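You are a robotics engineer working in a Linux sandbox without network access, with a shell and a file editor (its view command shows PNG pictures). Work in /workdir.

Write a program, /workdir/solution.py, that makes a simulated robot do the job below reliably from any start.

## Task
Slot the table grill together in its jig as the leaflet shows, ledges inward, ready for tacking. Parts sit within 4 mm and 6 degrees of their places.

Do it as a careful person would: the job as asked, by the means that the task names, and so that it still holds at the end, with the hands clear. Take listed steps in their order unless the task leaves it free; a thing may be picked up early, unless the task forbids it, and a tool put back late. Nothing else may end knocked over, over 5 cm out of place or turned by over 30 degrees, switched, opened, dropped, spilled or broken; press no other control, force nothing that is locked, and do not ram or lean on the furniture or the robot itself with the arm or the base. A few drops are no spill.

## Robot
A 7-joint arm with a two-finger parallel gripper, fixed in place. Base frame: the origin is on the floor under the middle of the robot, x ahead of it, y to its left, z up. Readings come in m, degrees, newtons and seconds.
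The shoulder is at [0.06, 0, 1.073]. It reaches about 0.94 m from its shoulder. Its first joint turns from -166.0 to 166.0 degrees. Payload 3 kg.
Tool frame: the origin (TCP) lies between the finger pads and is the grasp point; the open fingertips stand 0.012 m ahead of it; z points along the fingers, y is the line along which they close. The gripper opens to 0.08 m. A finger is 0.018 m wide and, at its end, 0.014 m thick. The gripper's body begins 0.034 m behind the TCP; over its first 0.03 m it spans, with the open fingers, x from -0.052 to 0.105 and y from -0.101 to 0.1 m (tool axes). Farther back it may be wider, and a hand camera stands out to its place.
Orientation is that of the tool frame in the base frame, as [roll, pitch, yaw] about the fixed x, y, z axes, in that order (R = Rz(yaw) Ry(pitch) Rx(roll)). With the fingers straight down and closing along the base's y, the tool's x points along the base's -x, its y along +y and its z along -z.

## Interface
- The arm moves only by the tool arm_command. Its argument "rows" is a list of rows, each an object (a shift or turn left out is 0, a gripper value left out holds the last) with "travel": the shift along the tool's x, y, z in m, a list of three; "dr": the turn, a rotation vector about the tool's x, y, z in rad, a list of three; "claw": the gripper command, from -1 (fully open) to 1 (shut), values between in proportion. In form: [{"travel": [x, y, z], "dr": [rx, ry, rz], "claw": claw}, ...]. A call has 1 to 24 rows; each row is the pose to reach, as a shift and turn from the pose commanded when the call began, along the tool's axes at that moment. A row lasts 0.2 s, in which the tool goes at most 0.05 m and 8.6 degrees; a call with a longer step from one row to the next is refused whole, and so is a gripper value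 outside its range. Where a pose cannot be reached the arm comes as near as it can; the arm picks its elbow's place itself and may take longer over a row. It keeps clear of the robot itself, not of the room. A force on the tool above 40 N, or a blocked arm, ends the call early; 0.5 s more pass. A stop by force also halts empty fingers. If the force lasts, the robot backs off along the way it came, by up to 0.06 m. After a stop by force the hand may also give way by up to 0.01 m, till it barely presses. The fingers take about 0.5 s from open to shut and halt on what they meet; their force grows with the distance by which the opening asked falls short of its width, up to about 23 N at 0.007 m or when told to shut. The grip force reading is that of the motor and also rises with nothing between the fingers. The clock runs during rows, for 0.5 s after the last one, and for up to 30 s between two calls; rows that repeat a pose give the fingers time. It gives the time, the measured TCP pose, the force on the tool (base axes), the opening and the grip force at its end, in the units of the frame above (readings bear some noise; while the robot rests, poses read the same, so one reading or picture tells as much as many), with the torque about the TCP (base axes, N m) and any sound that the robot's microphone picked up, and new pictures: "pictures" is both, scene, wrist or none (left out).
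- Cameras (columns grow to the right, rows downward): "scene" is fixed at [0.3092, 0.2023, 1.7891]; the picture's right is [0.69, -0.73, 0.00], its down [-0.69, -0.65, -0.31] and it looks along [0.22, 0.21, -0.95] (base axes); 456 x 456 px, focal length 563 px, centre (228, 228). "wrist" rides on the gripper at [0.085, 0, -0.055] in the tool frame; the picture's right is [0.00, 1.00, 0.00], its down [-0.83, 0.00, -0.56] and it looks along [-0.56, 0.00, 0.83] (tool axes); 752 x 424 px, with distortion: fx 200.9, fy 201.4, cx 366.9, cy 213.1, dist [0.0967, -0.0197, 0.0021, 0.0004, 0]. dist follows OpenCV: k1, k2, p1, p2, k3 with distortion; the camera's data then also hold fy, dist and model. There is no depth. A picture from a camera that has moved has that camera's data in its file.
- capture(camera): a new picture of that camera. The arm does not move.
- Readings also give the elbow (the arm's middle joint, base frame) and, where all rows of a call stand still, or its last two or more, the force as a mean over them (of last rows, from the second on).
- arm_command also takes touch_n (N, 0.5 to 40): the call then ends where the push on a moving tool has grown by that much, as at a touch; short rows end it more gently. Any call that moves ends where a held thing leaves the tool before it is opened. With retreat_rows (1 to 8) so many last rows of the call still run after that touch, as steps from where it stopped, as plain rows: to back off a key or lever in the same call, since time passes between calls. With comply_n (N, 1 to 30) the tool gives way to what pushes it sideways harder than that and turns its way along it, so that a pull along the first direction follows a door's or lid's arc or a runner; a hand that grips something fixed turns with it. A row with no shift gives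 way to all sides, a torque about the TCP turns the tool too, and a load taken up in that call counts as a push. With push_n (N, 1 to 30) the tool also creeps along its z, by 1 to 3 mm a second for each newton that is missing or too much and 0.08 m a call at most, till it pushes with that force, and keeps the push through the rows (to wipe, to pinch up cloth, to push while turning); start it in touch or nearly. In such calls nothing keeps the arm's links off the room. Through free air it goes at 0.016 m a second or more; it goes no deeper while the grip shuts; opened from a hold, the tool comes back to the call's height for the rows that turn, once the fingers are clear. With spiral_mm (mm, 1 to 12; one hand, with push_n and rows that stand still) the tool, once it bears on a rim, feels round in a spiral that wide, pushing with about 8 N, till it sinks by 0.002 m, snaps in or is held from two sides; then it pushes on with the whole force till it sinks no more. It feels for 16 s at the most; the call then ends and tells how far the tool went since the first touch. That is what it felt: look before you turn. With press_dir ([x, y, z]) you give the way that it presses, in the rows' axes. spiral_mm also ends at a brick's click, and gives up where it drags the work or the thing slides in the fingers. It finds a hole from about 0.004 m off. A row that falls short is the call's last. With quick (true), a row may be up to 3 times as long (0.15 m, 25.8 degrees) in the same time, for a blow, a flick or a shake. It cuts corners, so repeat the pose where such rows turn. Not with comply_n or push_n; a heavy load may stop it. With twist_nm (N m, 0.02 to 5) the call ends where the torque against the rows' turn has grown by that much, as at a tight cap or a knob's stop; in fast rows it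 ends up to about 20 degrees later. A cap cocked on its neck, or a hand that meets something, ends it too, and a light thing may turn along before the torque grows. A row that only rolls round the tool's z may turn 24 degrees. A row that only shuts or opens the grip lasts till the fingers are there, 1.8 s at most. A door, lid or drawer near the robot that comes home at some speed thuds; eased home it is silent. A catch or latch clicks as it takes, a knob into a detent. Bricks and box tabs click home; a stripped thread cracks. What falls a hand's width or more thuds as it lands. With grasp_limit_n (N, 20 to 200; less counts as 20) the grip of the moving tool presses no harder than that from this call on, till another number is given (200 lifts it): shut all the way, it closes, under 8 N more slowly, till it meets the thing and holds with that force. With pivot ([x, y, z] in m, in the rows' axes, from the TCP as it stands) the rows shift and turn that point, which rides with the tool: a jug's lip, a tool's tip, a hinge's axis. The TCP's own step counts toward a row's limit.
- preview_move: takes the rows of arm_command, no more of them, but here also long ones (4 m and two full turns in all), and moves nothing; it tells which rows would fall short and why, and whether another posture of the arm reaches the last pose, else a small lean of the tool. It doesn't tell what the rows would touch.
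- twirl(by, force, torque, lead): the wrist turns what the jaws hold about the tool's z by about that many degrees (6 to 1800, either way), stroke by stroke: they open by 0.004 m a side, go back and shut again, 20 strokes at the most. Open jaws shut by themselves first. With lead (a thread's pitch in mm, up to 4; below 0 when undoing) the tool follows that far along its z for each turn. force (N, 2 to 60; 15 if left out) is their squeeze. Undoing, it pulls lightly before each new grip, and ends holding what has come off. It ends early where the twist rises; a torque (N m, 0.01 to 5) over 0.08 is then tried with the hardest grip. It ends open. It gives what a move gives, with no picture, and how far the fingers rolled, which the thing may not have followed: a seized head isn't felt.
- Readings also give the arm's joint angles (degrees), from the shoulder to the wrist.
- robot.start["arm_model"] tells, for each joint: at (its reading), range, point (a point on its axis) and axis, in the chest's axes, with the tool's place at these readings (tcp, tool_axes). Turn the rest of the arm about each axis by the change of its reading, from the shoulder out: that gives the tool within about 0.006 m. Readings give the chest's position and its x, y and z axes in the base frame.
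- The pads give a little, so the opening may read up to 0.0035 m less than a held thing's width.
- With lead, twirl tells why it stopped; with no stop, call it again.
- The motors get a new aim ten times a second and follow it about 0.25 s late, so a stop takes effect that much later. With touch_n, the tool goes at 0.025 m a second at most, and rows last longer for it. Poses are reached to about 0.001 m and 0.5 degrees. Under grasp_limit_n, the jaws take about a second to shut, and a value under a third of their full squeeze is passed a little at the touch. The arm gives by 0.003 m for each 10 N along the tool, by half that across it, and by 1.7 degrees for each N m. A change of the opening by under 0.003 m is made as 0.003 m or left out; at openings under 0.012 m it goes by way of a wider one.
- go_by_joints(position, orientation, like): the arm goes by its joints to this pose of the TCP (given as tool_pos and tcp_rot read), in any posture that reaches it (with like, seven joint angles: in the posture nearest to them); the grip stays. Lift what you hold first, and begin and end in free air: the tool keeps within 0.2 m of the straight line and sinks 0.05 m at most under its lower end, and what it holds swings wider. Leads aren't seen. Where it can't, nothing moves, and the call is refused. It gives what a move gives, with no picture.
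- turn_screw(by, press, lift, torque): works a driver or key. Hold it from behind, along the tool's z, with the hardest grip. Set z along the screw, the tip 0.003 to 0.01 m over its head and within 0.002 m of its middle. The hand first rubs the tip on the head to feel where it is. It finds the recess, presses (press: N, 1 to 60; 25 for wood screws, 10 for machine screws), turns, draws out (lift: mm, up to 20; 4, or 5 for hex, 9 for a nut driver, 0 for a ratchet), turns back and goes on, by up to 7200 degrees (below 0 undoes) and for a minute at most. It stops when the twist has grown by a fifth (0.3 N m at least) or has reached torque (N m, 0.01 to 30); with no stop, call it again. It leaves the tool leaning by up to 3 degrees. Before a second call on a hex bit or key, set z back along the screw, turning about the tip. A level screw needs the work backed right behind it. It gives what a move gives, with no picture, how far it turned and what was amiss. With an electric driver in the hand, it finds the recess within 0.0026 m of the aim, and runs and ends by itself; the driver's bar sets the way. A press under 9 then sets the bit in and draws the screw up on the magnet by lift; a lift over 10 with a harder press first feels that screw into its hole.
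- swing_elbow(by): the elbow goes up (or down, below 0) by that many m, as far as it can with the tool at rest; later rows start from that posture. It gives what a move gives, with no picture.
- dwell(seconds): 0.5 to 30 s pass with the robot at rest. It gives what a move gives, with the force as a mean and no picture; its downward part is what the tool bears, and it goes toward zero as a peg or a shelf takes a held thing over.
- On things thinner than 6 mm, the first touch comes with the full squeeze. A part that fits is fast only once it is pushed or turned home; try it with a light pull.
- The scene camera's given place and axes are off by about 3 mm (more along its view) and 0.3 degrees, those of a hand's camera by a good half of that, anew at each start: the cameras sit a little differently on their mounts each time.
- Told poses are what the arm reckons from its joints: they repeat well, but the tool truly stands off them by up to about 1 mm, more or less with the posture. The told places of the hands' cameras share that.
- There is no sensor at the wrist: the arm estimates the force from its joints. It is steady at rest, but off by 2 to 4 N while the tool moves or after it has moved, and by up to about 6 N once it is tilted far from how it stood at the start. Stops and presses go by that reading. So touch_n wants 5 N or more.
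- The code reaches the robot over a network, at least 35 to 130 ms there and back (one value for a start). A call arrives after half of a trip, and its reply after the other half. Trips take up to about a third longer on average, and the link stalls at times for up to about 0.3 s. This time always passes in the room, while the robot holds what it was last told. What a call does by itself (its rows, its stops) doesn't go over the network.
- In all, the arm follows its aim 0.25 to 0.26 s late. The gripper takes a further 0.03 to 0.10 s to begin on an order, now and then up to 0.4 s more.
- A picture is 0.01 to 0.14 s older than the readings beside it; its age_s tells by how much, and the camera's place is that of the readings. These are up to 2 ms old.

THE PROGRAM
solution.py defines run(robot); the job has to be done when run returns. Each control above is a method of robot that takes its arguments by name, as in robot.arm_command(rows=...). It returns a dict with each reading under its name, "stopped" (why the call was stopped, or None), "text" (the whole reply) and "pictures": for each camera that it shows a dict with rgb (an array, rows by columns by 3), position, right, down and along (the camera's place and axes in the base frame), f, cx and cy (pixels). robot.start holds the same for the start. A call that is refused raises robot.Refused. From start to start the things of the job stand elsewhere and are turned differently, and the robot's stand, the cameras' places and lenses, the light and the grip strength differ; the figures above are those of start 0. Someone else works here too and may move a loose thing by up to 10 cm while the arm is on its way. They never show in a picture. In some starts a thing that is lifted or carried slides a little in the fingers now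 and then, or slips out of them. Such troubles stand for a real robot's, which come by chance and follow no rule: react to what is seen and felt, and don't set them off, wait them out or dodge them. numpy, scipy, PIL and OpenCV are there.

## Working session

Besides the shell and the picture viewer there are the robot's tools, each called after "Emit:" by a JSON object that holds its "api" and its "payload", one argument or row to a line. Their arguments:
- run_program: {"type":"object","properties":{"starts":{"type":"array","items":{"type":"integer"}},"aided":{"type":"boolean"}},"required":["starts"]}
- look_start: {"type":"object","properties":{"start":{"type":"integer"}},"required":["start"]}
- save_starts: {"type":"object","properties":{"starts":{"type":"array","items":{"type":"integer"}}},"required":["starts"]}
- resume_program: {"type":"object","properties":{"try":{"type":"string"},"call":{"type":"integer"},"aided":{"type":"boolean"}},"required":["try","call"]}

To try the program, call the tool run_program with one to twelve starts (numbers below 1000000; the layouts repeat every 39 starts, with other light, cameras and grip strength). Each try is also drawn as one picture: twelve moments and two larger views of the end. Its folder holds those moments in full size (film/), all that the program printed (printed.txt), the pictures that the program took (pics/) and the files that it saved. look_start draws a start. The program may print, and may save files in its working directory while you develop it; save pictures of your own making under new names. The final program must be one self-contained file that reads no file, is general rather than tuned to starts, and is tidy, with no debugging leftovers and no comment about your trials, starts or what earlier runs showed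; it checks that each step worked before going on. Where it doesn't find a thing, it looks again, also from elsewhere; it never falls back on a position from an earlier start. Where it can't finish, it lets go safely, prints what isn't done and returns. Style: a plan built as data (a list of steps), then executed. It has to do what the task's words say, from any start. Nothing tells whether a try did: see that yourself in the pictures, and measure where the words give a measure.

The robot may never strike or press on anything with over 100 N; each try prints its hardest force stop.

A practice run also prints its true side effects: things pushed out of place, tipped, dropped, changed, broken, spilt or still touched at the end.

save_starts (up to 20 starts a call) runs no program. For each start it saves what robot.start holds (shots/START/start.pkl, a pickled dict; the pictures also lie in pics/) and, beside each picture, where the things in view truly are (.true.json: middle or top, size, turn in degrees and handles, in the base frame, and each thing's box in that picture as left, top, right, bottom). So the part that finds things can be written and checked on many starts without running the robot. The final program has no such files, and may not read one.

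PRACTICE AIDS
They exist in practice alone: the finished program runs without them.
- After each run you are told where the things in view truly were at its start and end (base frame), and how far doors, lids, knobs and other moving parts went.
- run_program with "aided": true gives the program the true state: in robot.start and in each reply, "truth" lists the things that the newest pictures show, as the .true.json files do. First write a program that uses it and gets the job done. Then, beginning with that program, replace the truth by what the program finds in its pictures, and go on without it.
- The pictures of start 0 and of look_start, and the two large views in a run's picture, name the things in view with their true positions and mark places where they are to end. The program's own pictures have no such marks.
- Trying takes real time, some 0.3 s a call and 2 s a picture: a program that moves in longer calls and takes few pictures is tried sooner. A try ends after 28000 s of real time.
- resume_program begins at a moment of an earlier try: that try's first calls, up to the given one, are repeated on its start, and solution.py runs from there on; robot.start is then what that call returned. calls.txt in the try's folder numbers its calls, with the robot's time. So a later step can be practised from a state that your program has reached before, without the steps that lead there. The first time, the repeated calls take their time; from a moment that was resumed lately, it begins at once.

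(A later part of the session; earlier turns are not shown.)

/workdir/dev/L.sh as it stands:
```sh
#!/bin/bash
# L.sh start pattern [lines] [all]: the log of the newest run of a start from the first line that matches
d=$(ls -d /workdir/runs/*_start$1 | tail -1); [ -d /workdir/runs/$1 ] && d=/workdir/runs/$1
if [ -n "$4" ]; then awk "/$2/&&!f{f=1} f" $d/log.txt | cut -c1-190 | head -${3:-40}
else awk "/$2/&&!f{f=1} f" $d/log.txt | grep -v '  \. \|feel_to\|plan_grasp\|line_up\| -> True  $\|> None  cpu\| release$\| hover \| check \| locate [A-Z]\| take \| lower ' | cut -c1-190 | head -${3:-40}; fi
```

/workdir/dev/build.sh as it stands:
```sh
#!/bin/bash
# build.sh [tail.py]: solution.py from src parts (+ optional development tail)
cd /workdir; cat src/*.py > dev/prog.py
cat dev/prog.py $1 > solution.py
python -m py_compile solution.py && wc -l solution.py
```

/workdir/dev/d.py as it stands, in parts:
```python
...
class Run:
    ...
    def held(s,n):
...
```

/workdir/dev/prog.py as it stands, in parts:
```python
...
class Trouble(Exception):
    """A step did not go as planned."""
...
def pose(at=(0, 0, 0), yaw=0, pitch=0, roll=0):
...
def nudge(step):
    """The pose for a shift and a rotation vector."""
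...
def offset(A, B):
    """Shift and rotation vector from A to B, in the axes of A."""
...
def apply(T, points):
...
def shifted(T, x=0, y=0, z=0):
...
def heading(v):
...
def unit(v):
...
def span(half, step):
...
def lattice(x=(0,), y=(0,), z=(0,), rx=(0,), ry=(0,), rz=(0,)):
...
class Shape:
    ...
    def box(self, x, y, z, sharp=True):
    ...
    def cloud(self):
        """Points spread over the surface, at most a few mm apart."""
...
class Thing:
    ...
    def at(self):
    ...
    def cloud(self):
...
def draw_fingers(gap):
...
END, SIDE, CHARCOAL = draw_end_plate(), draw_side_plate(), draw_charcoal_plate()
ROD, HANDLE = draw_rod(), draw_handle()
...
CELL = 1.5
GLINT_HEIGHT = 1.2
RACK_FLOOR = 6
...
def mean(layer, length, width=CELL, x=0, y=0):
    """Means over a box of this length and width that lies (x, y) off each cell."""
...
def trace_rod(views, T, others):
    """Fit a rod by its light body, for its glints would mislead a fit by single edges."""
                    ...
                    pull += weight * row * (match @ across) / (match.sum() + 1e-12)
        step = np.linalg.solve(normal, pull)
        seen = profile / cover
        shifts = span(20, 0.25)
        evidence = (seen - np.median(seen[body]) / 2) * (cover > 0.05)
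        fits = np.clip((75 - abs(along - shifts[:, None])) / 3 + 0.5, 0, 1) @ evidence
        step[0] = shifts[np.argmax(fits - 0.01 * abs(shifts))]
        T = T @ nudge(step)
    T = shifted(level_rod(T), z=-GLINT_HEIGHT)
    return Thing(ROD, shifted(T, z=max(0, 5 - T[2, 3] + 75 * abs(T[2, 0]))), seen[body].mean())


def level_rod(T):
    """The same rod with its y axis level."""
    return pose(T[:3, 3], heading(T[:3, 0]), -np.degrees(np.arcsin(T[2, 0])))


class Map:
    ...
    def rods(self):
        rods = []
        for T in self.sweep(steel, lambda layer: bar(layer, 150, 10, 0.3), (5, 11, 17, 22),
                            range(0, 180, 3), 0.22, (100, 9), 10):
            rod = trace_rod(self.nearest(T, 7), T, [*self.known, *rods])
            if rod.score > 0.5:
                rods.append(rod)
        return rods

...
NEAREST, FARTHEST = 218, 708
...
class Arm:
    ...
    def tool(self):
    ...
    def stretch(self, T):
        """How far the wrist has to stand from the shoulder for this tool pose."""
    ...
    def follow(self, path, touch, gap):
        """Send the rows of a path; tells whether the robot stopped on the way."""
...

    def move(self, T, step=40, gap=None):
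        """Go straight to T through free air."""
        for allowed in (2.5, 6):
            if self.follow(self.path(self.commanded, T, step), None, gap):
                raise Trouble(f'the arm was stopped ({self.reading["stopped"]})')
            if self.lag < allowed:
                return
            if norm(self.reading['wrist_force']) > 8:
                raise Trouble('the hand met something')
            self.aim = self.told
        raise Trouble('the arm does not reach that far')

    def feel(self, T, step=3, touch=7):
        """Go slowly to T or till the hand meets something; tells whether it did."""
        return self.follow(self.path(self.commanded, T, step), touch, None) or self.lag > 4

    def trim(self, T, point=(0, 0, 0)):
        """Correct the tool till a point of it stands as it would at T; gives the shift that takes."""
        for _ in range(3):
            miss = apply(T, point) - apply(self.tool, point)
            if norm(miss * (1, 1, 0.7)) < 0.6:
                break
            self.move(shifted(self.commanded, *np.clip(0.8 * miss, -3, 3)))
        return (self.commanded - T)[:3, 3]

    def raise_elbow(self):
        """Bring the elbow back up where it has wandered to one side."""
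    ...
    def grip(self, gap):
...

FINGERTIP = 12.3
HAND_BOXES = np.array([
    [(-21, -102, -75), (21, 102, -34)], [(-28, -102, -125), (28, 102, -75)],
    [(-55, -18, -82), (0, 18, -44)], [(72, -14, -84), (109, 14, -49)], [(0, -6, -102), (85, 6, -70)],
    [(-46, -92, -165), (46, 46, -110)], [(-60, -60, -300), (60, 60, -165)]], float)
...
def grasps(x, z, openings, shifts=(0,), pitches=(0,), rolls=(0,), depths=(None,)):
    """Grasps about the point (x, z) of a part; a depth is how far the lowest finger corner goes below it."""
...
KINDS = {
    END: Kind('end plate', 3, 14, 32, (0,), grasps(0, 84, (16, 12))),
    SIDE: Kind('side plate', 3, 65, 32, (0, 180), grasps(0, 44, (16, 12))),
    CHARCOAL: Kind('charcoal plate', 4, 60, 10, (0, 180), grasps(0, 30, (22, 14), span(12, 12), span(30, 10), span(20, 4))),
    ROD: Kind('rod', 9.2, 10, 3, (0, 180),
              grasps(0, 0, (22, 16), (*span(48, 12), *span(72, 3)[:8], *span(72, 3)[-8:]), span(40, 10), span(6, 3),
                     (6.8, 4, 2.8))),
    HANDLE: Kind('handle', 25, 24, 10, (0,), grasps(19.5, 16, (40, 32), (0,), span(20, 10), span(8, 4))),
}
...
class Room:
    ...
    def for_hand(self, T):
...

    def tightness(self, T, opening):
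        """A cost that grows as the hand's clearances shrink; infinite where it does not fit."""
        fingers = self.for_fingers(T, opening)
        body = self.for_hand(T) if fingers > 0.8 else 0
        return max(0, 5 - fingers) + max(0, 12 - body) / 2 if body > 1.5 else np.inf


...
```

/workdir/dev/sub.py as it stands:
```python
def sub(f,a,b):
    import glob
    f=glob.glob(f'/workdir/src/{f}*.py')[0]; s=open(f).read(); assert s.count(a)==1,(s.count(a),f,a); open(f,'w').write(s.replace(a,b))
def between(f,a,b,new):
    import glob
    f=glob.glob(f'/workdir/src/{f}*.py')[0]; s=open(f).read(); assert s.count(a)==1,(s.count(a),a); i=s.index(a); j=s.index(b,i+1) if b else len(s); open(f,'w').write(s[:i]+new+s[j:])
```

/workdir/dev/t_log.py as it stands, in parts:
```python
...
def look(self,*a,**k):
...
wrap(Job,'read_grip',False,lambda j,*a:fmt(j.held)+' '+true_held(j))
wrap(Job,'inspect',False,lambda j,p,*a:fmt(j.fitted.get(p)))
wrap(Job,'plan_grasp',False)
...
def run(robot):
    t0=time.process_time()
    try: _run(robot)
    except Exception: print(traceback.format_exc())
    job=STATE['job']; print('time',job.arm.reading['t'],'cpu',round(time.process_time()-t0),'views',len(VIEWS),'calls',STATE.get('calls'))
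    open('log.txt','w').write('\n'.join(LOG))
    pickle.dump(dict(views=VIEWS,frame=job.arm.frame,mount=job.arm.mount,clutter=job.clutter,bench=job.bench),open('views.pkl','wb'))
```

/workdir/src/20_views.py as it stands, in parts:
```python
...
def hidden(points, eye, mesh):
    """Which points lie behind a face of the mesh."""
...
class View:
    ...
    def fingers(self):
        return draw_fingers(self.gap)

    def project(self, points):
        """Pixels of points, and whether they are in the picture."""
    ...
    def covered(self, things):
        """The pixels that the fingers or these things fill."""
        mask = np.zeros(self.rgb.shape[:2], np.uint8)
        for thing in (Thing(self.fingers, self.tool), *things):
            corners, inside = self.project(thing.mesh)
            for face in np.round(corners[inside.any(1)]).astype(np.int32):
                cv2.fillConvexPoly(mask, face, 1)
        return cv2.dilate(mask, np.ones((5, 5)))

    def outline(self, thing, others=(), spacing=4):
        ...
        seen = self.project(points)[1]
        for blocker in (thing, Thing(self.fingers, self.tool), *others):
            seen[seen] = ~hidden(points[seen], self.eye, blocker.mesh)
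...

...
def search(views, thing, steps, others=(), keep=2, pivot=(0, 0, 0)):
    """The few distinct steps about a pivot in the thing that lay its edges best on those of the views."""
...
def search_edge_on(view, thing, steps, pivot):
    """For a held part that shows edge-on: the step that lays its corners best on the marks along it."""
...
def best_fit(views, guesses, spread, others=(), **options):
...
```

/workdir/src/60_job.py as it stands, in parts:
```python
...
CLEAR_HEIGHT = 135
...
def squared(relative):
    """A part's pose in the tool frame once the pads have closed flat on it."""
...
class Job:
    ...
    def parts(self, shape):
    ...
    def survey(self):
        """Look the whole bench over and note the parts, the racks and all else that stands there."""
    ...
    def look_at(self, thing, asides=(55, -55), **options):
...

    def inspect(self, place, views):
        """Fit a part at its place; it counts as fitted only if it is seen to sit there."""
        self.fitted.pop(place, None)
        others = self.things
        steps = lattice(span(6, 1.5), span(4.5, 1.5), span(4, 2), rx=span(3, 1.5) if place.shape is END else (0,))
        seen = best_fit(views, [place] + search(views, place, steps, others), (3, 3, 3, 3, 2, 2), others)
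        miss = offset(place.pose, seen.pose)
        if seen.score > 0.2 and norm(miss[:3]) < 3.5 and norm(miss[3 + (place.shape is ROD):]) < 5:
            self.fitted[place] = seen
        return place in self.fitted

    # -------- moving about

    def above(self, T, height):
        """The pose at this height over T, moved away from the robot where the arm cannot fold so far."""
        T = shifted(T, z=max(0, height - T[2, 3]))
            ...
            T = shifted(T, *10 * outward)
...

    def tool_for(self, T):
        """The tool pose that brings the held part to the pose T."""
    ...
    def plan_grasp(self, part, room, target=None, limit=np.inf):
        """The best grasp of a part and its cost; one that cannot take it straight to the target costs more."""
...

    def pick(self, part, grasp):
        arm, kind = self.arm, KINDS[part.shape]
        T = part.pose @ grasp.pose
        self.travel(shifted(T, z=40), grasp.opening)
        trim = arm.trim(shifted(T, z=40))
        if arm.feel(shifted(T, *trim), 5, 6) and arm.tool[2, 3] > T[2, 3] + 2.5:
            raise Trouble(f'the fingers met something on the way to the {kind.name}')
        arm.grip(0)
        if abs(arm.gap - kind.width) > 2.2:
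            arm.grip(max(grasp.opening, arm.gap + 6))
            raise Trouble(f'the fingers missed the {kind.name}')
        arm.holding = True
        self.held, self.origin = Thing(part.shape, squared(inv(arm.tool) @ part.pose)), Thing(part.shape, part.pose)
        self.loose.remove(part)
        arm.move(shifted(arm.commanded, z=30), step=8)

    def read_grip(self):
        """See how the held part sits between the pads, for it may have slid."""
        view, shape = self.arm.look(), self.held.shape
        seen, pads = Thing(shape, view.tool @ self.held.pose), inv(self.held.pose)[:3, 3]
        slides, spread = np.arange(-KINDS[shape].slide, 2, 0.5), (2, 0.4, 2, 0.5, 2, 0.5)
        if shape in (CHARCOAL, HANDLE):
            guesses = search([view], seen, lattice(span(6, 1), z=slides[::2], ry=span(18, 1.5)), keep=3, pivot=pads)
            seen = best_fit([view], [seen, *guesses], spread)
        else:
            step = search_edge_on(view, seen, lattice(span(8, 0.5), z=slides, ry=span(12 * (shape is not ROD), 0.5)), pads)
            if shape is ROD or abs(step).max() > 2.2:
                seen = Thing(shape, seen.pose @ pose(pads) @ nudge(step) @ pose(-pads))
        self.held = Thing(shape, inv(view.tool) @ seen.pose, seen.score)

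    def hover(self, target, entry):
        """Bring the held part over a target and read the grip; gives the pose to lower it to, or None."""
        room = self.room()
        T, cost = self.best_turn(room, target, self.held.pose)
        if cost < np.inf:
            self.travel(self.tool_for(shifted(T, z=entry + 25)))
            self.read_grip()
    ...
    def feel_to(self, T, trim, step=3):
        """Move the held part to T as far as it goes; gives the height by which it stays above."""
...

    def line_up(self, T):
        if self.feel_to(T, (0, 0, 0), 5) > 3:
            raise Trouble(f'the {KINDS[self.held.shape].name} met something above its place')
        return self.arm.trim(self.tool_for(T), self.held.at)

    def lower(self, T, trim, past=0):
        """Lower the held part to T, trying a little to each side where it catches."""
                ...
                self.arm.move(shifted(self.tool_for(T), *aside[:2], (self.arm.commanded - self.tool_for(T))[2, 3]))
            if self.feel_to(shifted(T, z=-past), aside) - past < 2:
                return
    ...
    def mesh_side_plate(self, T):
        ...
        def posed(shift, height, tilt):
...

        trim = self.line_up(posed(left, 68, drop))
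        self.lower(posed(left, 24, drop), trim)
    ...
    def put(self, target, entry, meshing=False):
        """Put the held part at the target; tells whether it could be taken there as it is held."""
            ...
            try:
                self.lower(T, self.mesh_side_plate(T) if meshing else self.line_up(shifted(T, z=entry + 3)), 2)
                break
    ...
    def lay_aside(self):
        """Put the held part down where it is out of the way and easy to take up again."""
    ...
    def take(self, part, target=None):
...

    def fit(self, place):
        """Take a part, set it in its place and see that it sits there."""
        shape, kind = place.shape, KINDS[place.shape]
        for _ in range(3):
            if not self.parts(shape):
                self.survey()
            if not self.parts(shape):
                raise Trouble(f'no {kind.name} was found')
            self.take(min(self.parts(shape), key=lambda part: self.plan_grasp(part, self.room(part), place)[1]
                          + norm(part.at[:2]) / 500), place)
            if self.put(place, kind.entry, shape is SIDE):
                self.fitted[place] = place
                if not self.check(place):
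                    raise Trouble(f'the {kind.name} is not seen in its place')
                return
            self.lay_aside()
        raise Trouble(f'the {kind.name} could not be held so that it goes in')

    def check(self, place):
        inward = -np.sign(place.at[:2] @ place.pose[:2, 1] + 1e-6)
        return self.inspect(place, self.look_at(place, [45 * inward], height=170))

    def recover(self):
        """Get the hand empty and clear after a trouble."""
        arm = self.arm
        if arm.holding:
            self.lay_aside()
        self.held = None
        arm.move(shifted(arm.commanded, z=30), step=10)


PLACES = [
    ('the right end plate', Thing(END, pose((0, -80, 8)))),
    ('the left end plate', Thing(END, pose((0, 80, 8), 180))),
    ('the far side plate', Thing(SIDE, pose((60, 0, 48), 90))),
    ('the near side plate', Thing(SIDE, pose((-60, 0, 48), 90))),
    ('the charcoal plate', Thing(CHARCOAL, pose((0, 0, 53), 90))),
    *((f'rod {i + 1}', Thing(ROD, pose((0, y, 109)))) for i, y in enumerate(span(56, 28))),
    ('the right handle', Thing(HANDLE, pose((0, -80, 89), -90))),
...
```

```bash
cd /workdir/dev && python - <<'EOF'
from sub import *
sub('30','GLINT_HEIGHT = 1.2','GLINT_HEIGHT = 2.0')
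sub('30','''def level_rod(T):''','''def centre_rod(views, T, others=(), reach=9):
    """Put a rod right along its axis, by where the shading of its body stops at either end."""
    along, turn, shifts = np.arange(62 - reach, 82 + reach, 0.25), np.radians(span(45, 7.5)), span(reach, 0.25)
    total = -1e-3 * abs(shifts)
    for view, end in itertools.product(views, (1, -1)):
        sight = unit(apply(inv(T), view.eye) - (75 * end, 0, 0))
        facing = unit(sight * (0, 1, 1))
        ring = 5 * (np.outer(np.cos(turn), facing) + np.outer(np.sin(turn), np.cross((1, 0, 0), facing)))
        points = apply(T, np.outer(end * along, (1, 0, 0))[:, None] + ring)
        pixels, inside = view.project(points)
        if abs(sight[0]) > 0.75 or not inside[along < 79].all() or any(
                hidden(points[::8, 6], view.eye, thing.mesh).any() for thing in (view.fingers, *others)):
            continue
        strip = np.sqrt(cv2.remap(view.colour, pixels.astype(np.float32), None, cv2.INTER_LINEAR) + 5)
        differs = norm(strip - strip[along < 72 - reach].mean(0), axis=2).mean(1)
        contrast = differs[along > 76].mean()
        on_rod = np.clip(1 - differs / (0.45 * contrast), -1, 0.5) * inside.all(1)
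        weight = (norm(pixels[-1, 6] - pixels[0, 6]) / np.ptp(along)) ** 2 * min(contrast / 2.5, 1)
        total += weight * np.interp(74.3 + end * shifts, along, np.cumsum(on_rod))
    return T @ pose((shifts[np.argmax(total)], 0, 0))


def level_rod(T):''')
sub('30','''    T = shifted(level_rod(T), z=-GLINT_HEIGHT)
    return Thing(ROD, shifted(T, z=max(0, 5 - T[2, 3] + 75 * abs(T[2, 0]))), seen[body].mean())''','''    T = shifted(level_rod(T), z=-GLINT_HEIGHT * (len(views) > 1))
    T = shifted(T, z=max(0, 5 - T[2, 3] + 75 * abs(T[2, 0])))
    return Thing(ROD, centre_rod(views, T, others), seen[body].mean())''')
sub('20','        return draw_fingers(self.gap)','        return Thing(draw_fingers(self.gap), self.tool)')
sub('20','for thing in (Thing(self.fingers, self.tool), *things)','for thing in (self.fingers, *things)')
sub('20','(thing, Thing(self.fingers, self.tool), *others)','(thing, self.fingers, *others)')

between('40','    def move(self','    def feel(','''    def go(self, path, gap=None):
        """Follow a path through free air."""
        for allowed in (2.5, 6):
            if self.follow(path, None, gap):
                raise Trouble(f'the arm was stopped ({self.reading["stopped"]})')
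            if self.lag < allowed:
                return
            if norm(self.reading['wrist_force']) > 8:
                raise Trouble('the hand met something')
            if norm((self.tool - path[-1])[:3, 3]) > 15:
                break
            self.aim = self.told
            path = self.path(self.commanded, path[-1])
        self.aim = self.told
        raise Trouble('the arm does not reach that far')

    def move(self, T, step=40, gap=None):
        self.go(self.path(self.commanded, T, step), gap)

''')
sub('40',"if norm(miss * (1, 1, 0.7)) < 0.6:","if norm(miss * (1, 1, 0.6)) < 0.75:")

sub('50',"(6.8, 4, 2.8)","(11, 7, 4.4, 2.8)")
sub('50',"grasps(19.5, 16,","grasps(19.5, 14.5,")
sub('50',"'rod', 9.2, 10, 3,","'rod', 9.2, 10, 8,")
sub('50','''    def tightness(''','''    def headroom(self, T, boxes, margin=13):
        """The height at which the tool lifts these boxes over all things here but the very tall."""
        upright = pose(T[:3, 3], heading(T[:3, 1]))
        corners = apply(inv(upright) @ T, [list(itertools.product(*box.T)) for box in boxes])
        low, high = corners.min(1), corners.max(1)
        points = self.high[(self.high[:, 2] > LOW_THINGS) & (self.high[:, 2] < TALL_THINGS)]
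        flat = apply(inv(upright), points)[:, None, :2]
        under = ((flat > low[:, :2] - margin) & (flat < high[:, :2] + margin)).all(2)
        return (np.max(under * points[:, 2:], 0, initial=LOW_THINGS) - low[:, 2]).max() + margin

    def tightness(''')
sub('50','''FINGERTIP = 12.3
''','''FINGERTIP = 12.3
LOW_THINGS, TALL_THINGS = 29, 170
FINGER_BOX = np.array([(-11, -67, -34), (11, 67, FINGERTIP)])
''')
between('60','    def above(','    def tool_for(','''    def raised(self, T, height):
        """The pose T at this height, moved away from the robot where the arm cannot fold so far."""
        T = shifted(T, z=height - T[2, 3])
        outward = unit((T[:3, 3] - self.arm.shoulder)[:2])
        while self.arm.stretch(T) < NEAREST:
            T = shifted(T, *4 * outward)
        return T

    def route(self, stops, room):
        """A path by way of these poses that passes over all things: low with a part in hand, else high."""
        arm, boxes = self.arm, [*HAND_BOXES, FINGER_BOX]
        if self.held:
            boxes.append(np.array([self.held.cloud.min(0), self.held.cloud.max(0)]))
        poses = stops[:1] + [T for A, B in zip(stops, stops[1:]) for T in arm.path(A, B, 32)]
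        needs = np.array([max(room.headroom(T, boxes), T[2, 3], 0 if self.held else CLEAR_HEIGHT) for T in poses])
        needs = np.minimum(np.maximum.accumulate(needs), np.maximum.accumulate(needs[::-1])[::-1])
        apart = abs(np.arange(len(needs)) - np.arange(len(needs))[:, None])
        poses = [self.raised(T, z) for T, z in zip(poses, (needs - 30 * np.maximum(apart - 1, 0)).max(1))]
        corners = [stops[0], self.raised(stops[0], min(stops[0][2, 3] + 25, poses[0][2, 3])), *poses, stops[-1]]
        return [T for i, (A, B) in enumerate(zip(corners, corners[1:])) if norm(offset(A, B)) > 0.5
                for T in arm.path(A, B, 48 if 1 < i <= len(poses) else 30 if i else 13)] or stops[-1:]

    def travel(self, T, gap=None):
        """Go to T over the top of everything, and by way of the front where something tall is in the way."""
        arm, room = self.arm, self.room()
        if not self.held and arm.tool[2, 3] < CLEAR_HEIGHT - 10:
            arm.move(self.raised(arm.commanded, CLEAR_HEIGHT))
        if not self.held:
            arm.raise_elbow()
        ends = [arm.commanded, T]
        for radius in (None, 520, 400):
            front = [shifted(P, *unit((P[:3, 3] - arm.shoulder)[:2]) * radius + (arm.shoulder - P[:3, 3])[:2])
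                     for P in ends if radius]
            path = self.route([ends[0], *front, T], room)
            if all(room.for_hand(P) > min(6, room.for_hand(ends[0]), room.for_hand(T)) - 1 for P in path):
                break
        arm.go(path, gap)

''')
between('60','    def pick(','    def read_grip(','''    def pick(self, part, grasp):
        """Close the fingers on a part; for a rod that lies flat they go down till they touch."""
        arm, kind = self.arm, KINDS[part.shape]
        T = part.pose @ grasp.pose
        self.travel(shifted(T, z=kind.slide + 22), grasp.opening)
        trim = arm.trim(shifted(T, z=kind.slide + 22))
        deeper = 2 if part.shape is ROD and (T @ (0, 0, FINGERTIP, 1))[2] > part.at[2] - 5 else 0
        if arm.feel(shifted(T, *trim - (0, 0, deeper)), 5, 6) and arm.tool[2, 3] > T[2, 3] + 2.5:
            raise Trouble(f'the fingers met something on the way to the {kind.name}')
        arm.grip(0)
        if abs(arm.gap - kind.width) > 2.2:
            arm.grip(max(grasp.opening, arm.gap + 6))
            raise Trouble(f'the fingers missed the {kind.name}')
        arm.holding = True
        self.held, self.origin = Thing(part.shape, squared(inv(arm.tool) @ part.pose)), Thing(part.shape, part.pose)
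        self.loose.remove(part)

''')
between('60','    def read_grip(','    def hover(','''    def read_grip(self):
        """See how the held part sits between the pads, for it may have slid."""
        view, shape = self.arm.look(), self.held.shape
        seen, pads = Thing(shape, view.tool @ self.held.pose), inv(self.held.pose)[:3, 3]
        slides = np.arange(-KINDS[shape].slide, 2, 0.5)
        if shape is ROD:
            seen.pose = centre_rod([view], seen.pose)
        elif shape in (END, SIDE):
            step = search_edge_on(view, seen, lattice(span(8, 0.5), z=slides, ry=span(12, 0.5)), pads)
            if abs(step).max() > 2.2:
                seen.pose = seen.pose @ pose(pads) @ nudge(step) @ pose(-pads)
        else:
            guesses = search([view], seen, lattice(span(6, 1), z=slides[::2], ry=span(18, 1.5)), keep=3, pivot=pads)
            seen = best_fit([view], [seen, *guesses], (2, 0.4, 2, 0.5, 2, 0.5))
        self.held = Thing(shape, inv(view.tool) @ seen.pose, seen.score)

''')
sub('60',"self.tool_for(shifted(T, z=entry + 25))","self.tool_for(shifted(T, z=entry + 5 + KINDS[target.shape].slide))")
between('60','    def line_up(','    def lower(','''    def line_up(self, T):
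        self.arm.move(self.tool_for(T), step=12)
        return self.arm.trim(self.tool_for(T), self.held.at)

''')
sub('60',"if self.feel_to(shifted(T, z=-past), aside) - past < 2:","if self.feel_to(shifted(T, z=-past), aside) - past < (4.5 if self.held.shape is ROD else 2):")
sub('60',"self.line_up(shifted(T, z=entry + 3)), 2)","self.line_up(shifted(T, z=entry + 5)), 2)")
sub('60',"trim = self.line_up(posed(left, 68, drop))","trim = self.line_up(posed(left, 70, drop))")
between('60','    def inspect(','    # -------- moving','''    def inspect(self, place, views):
        """Fit a part at its place; it counts as fitted only if it is seen to sit there."""
        self.fitted.pop(place, None)
        others = self.things
        if place.shape is ROD:
            seen = trace_rod(views, place.pose, [thing for thing in others if thing.shape in (ROD, HANDLE)])
        else:
            steps = lattice(span(6, 1.5), span(4.5, 1.5), span(4, 2), rx=span(3, 1.5) if place.shape is END else (0,))
            seen = best_fit(views, [place] + search(views, place, steps, others), (3, 3, 3, 3, 2, 2), others)
        miss = offset(place.pose, seen.pose)
        if seen.score > (0.5 if place.shape is ROD else 0.2) and norm(miss[:3]) < 2.8 and norm(miss[3:]) < 5:
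            self.fitted[place] = seen
        return seen

''')
between('60','    def fit(self','PLACES = [','''    def fit(self, place):
        """Take a part, set it in its place and see that it sits there."""
        shape, kind = place.shape, KINDS[place.shape]
        for _ in range(5):
            if place in self.fitted:
                return
            if not self.parts(shape):
                self.survey()
            if not self.parts(shape):
                raise Trouble(f'no {kind.name} was found')
            self.take(min(self.parts(shape), key=lambda part: self.plan_grasp(part, self.room(part), place, 20)[1]
                          + norm(part.at[:2]) / 500), place)
            if self.put(place, kind.entry, shape is SIDE):
                self.check(place)
            else:
                self.lay_aside()
        if place not in self.fitted:
            raise Trouble(f'the {kind.name} would not sit in its place')

    def check(self, place):
        self.fitted[place] = place
        inward = -np.sign(place.at[:2] @ place.pose[:2, 1] + 1e-6)
        seen = self.inspect(place, self.look_at(place, [0 if place.shape is ROD else 45 * inward], height=170))
        if place not in self.fitted:
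            self.loose.append(seen)

    def recover(self):
        """Get the hand empty and clear after a trouble."""
        arm = self.arm
        if arm.holding:
            self.lay_aside()
        if self.held:
            self.held = None
            self.survey()
        arm.move(shifted(arm.commanded, z=30), step=10)


''')
sub('30',"(5, 11, 17, 22),","(5, 11, 17, 22, 109, 118),")
EOF
sed -i 's/lambda j,p,\*a:fmt(j.fitted.get(p))/lambda j,p,*a:"OK" if p in j.fitted else "NO"/; s/    except Exception: print(traceback.format_exc())/    except Exception: print(traceback.format_exc()[-700:])/' t_log.py; ./build.sh dev/t_log.py
```

```text
1601 solution.py
```

Emit:
{"api": "run_program", "payload": {
  "starts": [4,5],
  "aided": true
}}

```text
start 4: the program ran to its end; ended at 667 s after 289 calls; force stops 0; side effects: none; picture: runs/016_start4/film.png
truly, at the start (base frame, m): end plate middle [0.287, 0.498, 0.798], turned 45.0 degrees; side plate middle [0.225, 0.56, 0.778], turned 45.0 degrees; grill handle middle [0.273, 0.291, 0.752], turned -67.0 degrees; end plate middle [0.318, 0.467, 0.798], turned 45.0 degrees; side plate middle [0.255, 0.53, 0.778], turned 45.0 degrees; grill handle middle [0.402, 0.165, 0.752], turned -60.0 degrees; charcoal plate middle [0.68, 0.245, 0.754], turned -116.0 degrees; grill rod middle [0.258, 0.213, 0.745], turned 134.0 degrees; grill rod middle [0.395, 0.379, 0.756], turned 58.0 degrees; grill rod middle [0.527, 0.11, 0.76], turned 45.0 degrees; grill rod middle [0.555, 0.081, 0.76], turned 45.0 degrees; grill rod middle [0.612, 0.0, 0.745], turned 46.0 degrees
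truly, at the end (base frame, m): end plate middle [0.397, 0.416, 0.8], turned -135.0 degrees; side plate middle [0.407, 0.322, 0.82], turned -45.0 degrees; grill handle middle [0.375, 0.438, 0.84], turned 135.0 degrees; end plate middle [0.501, 0.312, 0.8], turned 45.0 degrees; side plate middle [0.492, 0.407, 0.82], turned 135.0 degrees; grill handle middle [0.523, 0.29, 0.84], turned -45.0 degrees; charcoal plate middle [0.449, 0.364, 0.807], turned -45.0 degrees; grill rod middle [0.43, 0.384, 0.849], turned 45.0 degrees; grill rod middle [0.49, 0.325, 0.849], turned 45.0 degrees; grill rod middle [0.47, 0.345, 0.849], turned 45.0 degrees; grill rod middle [0.449, 0.363, 0.849], turned 45.0 degrees; grill rod middle [0.41, 0.404, 0.849], turned 45.0 degrees; leaflet middle [0.739, 0.498, 0.873], turned -40.0 degrees
fit rod 5: the part slipped out of the fingers
fit the left handle: there is no room to grasp the handle
fit the left handle: there is no room to grasp the handle
The grill is slotted together.
time 666.6 cpu 180 views 80 calls 288

start 5: the program ran to its end; ended at 590 s after 272 calls; force stops 0; side effects: none; picture: runs/016_start5/film.png
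truly, at the start (base frame, m): end plate middle [0.216, 0.568, 0.798], turned 45.0 degrees; side plate middle [0.154, 0.631, 0.778], turned 45.0 degrees; grill handle middle [0.148, 0.44, 0.752], turned -160.0 degrees; end plate middle [0.247, 0.538, 0.798], turned 45.0 degrees; side plate middle [0.185, 0.6, 0.778], turned 45.0 degrees; grill handle middle [0.299, 0.304, 0.752], turned 133.0 degrees; charcoal plate middle [0.579, 0.315, 0.754], turned -28.0 degrees; grill rod middle [0.588, 0.152, 0.745], turned 48.0 degrees; grill rod middle [0.496, 0.403, 0.753], turned -129.0 degrees; grill rod middle [0.359, 0.219, 0.745], turned 21.0 degrees; grill rod middle [0.484, 0.152, 0.76], turned 45.0 degrees; grill rod middle [0.492, 0.107, 0.756], turned 49.0 degrees
truly, at the end (base frame, m): end plate middle [0.326, 0.487, 0.801], turned -135.0 degrees; side plate middle [0.336, 0.392, 0.82], turned 135.0 degrees; grill handle middle [0.304, 0.508, 0.84], turned 135.0 degrees; end plate middle [0.431, 0.382, 0.801], turned 45.0 degrees; side plate middle [0.421, 0.477, 0.82], turned -45.0 degrees; grill handle middle [0.453, 0.361, 0.84], turned -45.0 degrees; charcoal plate middle [0.378, 0.435, 0.807], turned -45.0 degrees; grill rod middle [0.38, 0.436, 0.849], turned 45.0 degrees; grill rod middle [0.419, 0.395, 0.849], turned -135.0 degrees; grill rod middle [0.338, 0.473, 0.849], turned -135.0 degrees; grill rod middle [0.399, 0.415, 0.849], turned 45.0 degrees; grill rod middle [0.359, 0.454, 0.849], turned 45.0 degrees; leaflet middle [0.543, 0.719, 0.873], turned -45.0 degrees
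The grill is slotted together.
time 590.3 cpu 133 views 68 calls 271
```

```bash
cd /workdir && ls runs | tail -3 && dev/L.sh 4 'left the tool' 200 | grep -v ' look \|touch\|^      *[A-Z_]*(' | cut -c1-170 | head -30; grep -h 'inspect' runs/016_start5/log.txt | sed 's/.*-> //' | cut -c1-70
```

```text
015_start5
016_start4
016_start5
 484.1 c208       STOP stopped in row 19: the held thing left the tool tool(32.1 -69.4 163.7 | 0.2 9.7 -0.9) F [0.3, 0.4, 0.0] gap 0.0 []
 484.1 c208  put !! Slipped the part slipped out of the fingers
 484.1 c208 fit !! Slipped the part slipped out of the fingers
 484.1 c208 recover
 484.1 c208  survey
 513.5 c226   take_stock [v55, v56, v57, v58, v59, v60, v61, v62, v63] -> None 
 535.1 c227 fit ROD(0.0 56.0 109.0 | 0.0 0.0 0.0)s0.00
 542.7 c231   locate -> ROD(4.1 -176.3 6.7 | 150.0 -0.1 0.0)s1.00  cpu 3
 542.7 c231   pick ROD(4.1 -176.3 6.7 | 150.0 -0.1 0.0)s1.00 G(-37.6 0.0 9.3 | 0.0 -10.0 0.0) o22 c3.2
 559.0 c236  put ROD(0.0 56.0 109.0 | 0.0 0.0 0.0)s0.00 10 False
 568.1 c239    read_grip -> None ROD(-34.8 0.0 13.7 | -180.0 -10.0 -180.0)s0.00 true-seen [-0.9  0.   1.6] tilt 19 
 576.7 c246   inspect ROD(0.0 56.0 109.0 | 0.0 0.0 0.0)s0.00 [v67] -> ROD(0.5 55.6 109.0 | -0.1 -0.0 -0.0)s0.98 OK 
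 576.7 c246 fit HANDLE(0.0 -80.0 89.0 | -90.0 0.0 0.0)s0.00
 583.4 c250   locate -> HANDLE(-168.3 -83.1 0.1 | -105.2 -0.0 -0.0)s0.30  
 583.4 c250   pick HANDLE(-168.3 -83.1 0.1 | -105.2 -0.0 -0.0)s0.30 G(19.5 0.0 14.5 | 0.0 10.0 0.0) o40 c0.7
 594.0 c253  put HANDLE(0.0 -80.0 89.0 | -90.0 0.0 0.0)s0.00 24 False
 598.5 c255    read_grip -> None HANDLE(16.2 0.1 18.2 | 180.0 10.2 179.9)s0.72 true-seen [0.5 1.  1.4] tilt 0 
 608.7 c261   inspect HANDLE(0.0 -80.0 89.0 | -90.0 0.0 0.0)s0.00 [v71] -> HANDLE(0.6 -79.7 89.1 | -90.2 2.6 -0.1)s0.60 OK 
 608.7 c261 fit HANDLE(0.0 80.0 89.0 | 90.0 0.0 0.0)s0.00
 617.0 c265   locate -> HANDLE(-166.9 95.4 -0.1 | -112.0 0.0 0.1)s0.50  
 617.0 c265 fit !! Trouble there is no room to grasp the handle
 617.0 c265 recover
 619.8 c266 fit HANDLE(0.0 80.0 89.0 | 90.0 0.0 0.0)s0.00
 625.6 c270   locate -> HANDLE(-166.6 95.4 -0.2 | -111.5 0.0 0.1)s0.50  
 625.6 c270 fit !! Trouble there is no room to grasp the handle
 625.6 c270 recover
 628.2 c271 fit HANDLE(0.0 80.0 89.0 | 90.0 0.0 0.0)s0.00
 634.0 c275   locate -> HANDLE(-167.1 95.5 0.0 | -112.3 -0.0 -0.0)s0.50  
 634.0 c275   pick HANDLE(-167.1 95.5 0.0 | -112.3 -0.0 -0.0)s0.50 G(19.5 0.0 14.5 | 180.0 -10.0 0.0) o40 c0.8
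 645.7 c279  put HANDLE(0.0 80.0 89.0 | 90.0 0.0 0.0)s0.00 24 False
END(-0.4 -80.2 9.1 | -0.2 0.3 -3.2)s0.66 OK 
END(0.5 80.2 8.1 | -180.0 0.3 0.1)s0.73 OK 
SIDE(59.4 -0.4 48.7 | 90.0 -0.0 -0.1)s0.72 OK 
SIDE(-60.2 -0.1 48.1 | 89.9 -0.1 0.0)s0.72 OK 
CHARCOAL(0.6 -0.9 53.9 | 89.7 -0.1 -0.5)s0.52 OK 
ROD(-0.2 -55.3 109.0 | -0.3 0.0 -0.0)s1.00 OK 
ROD(-0.0 -27.2 109.0 | -0.3 0.0 -0.0)s1.00 OK 
ROD(1.2 0.6 109.0 | -0.2 -0.0 0.0)s1.00 OK 
ROD(-0.5 28.4 109.0 | -0.0 -0.0 0.0)s1.00 OK 
ROD(-2.2 56.2 109.0 | -0.1 0.0 0.0)s1.00 OK 
HANDLE(0.0 -80.1 89.6 | -90.1 2.4 -0.1)s0.59 OK 
HANDLE(-0.5 79.6 89.6 | 89.5 2.7 1.1)s0.56 OK 
```

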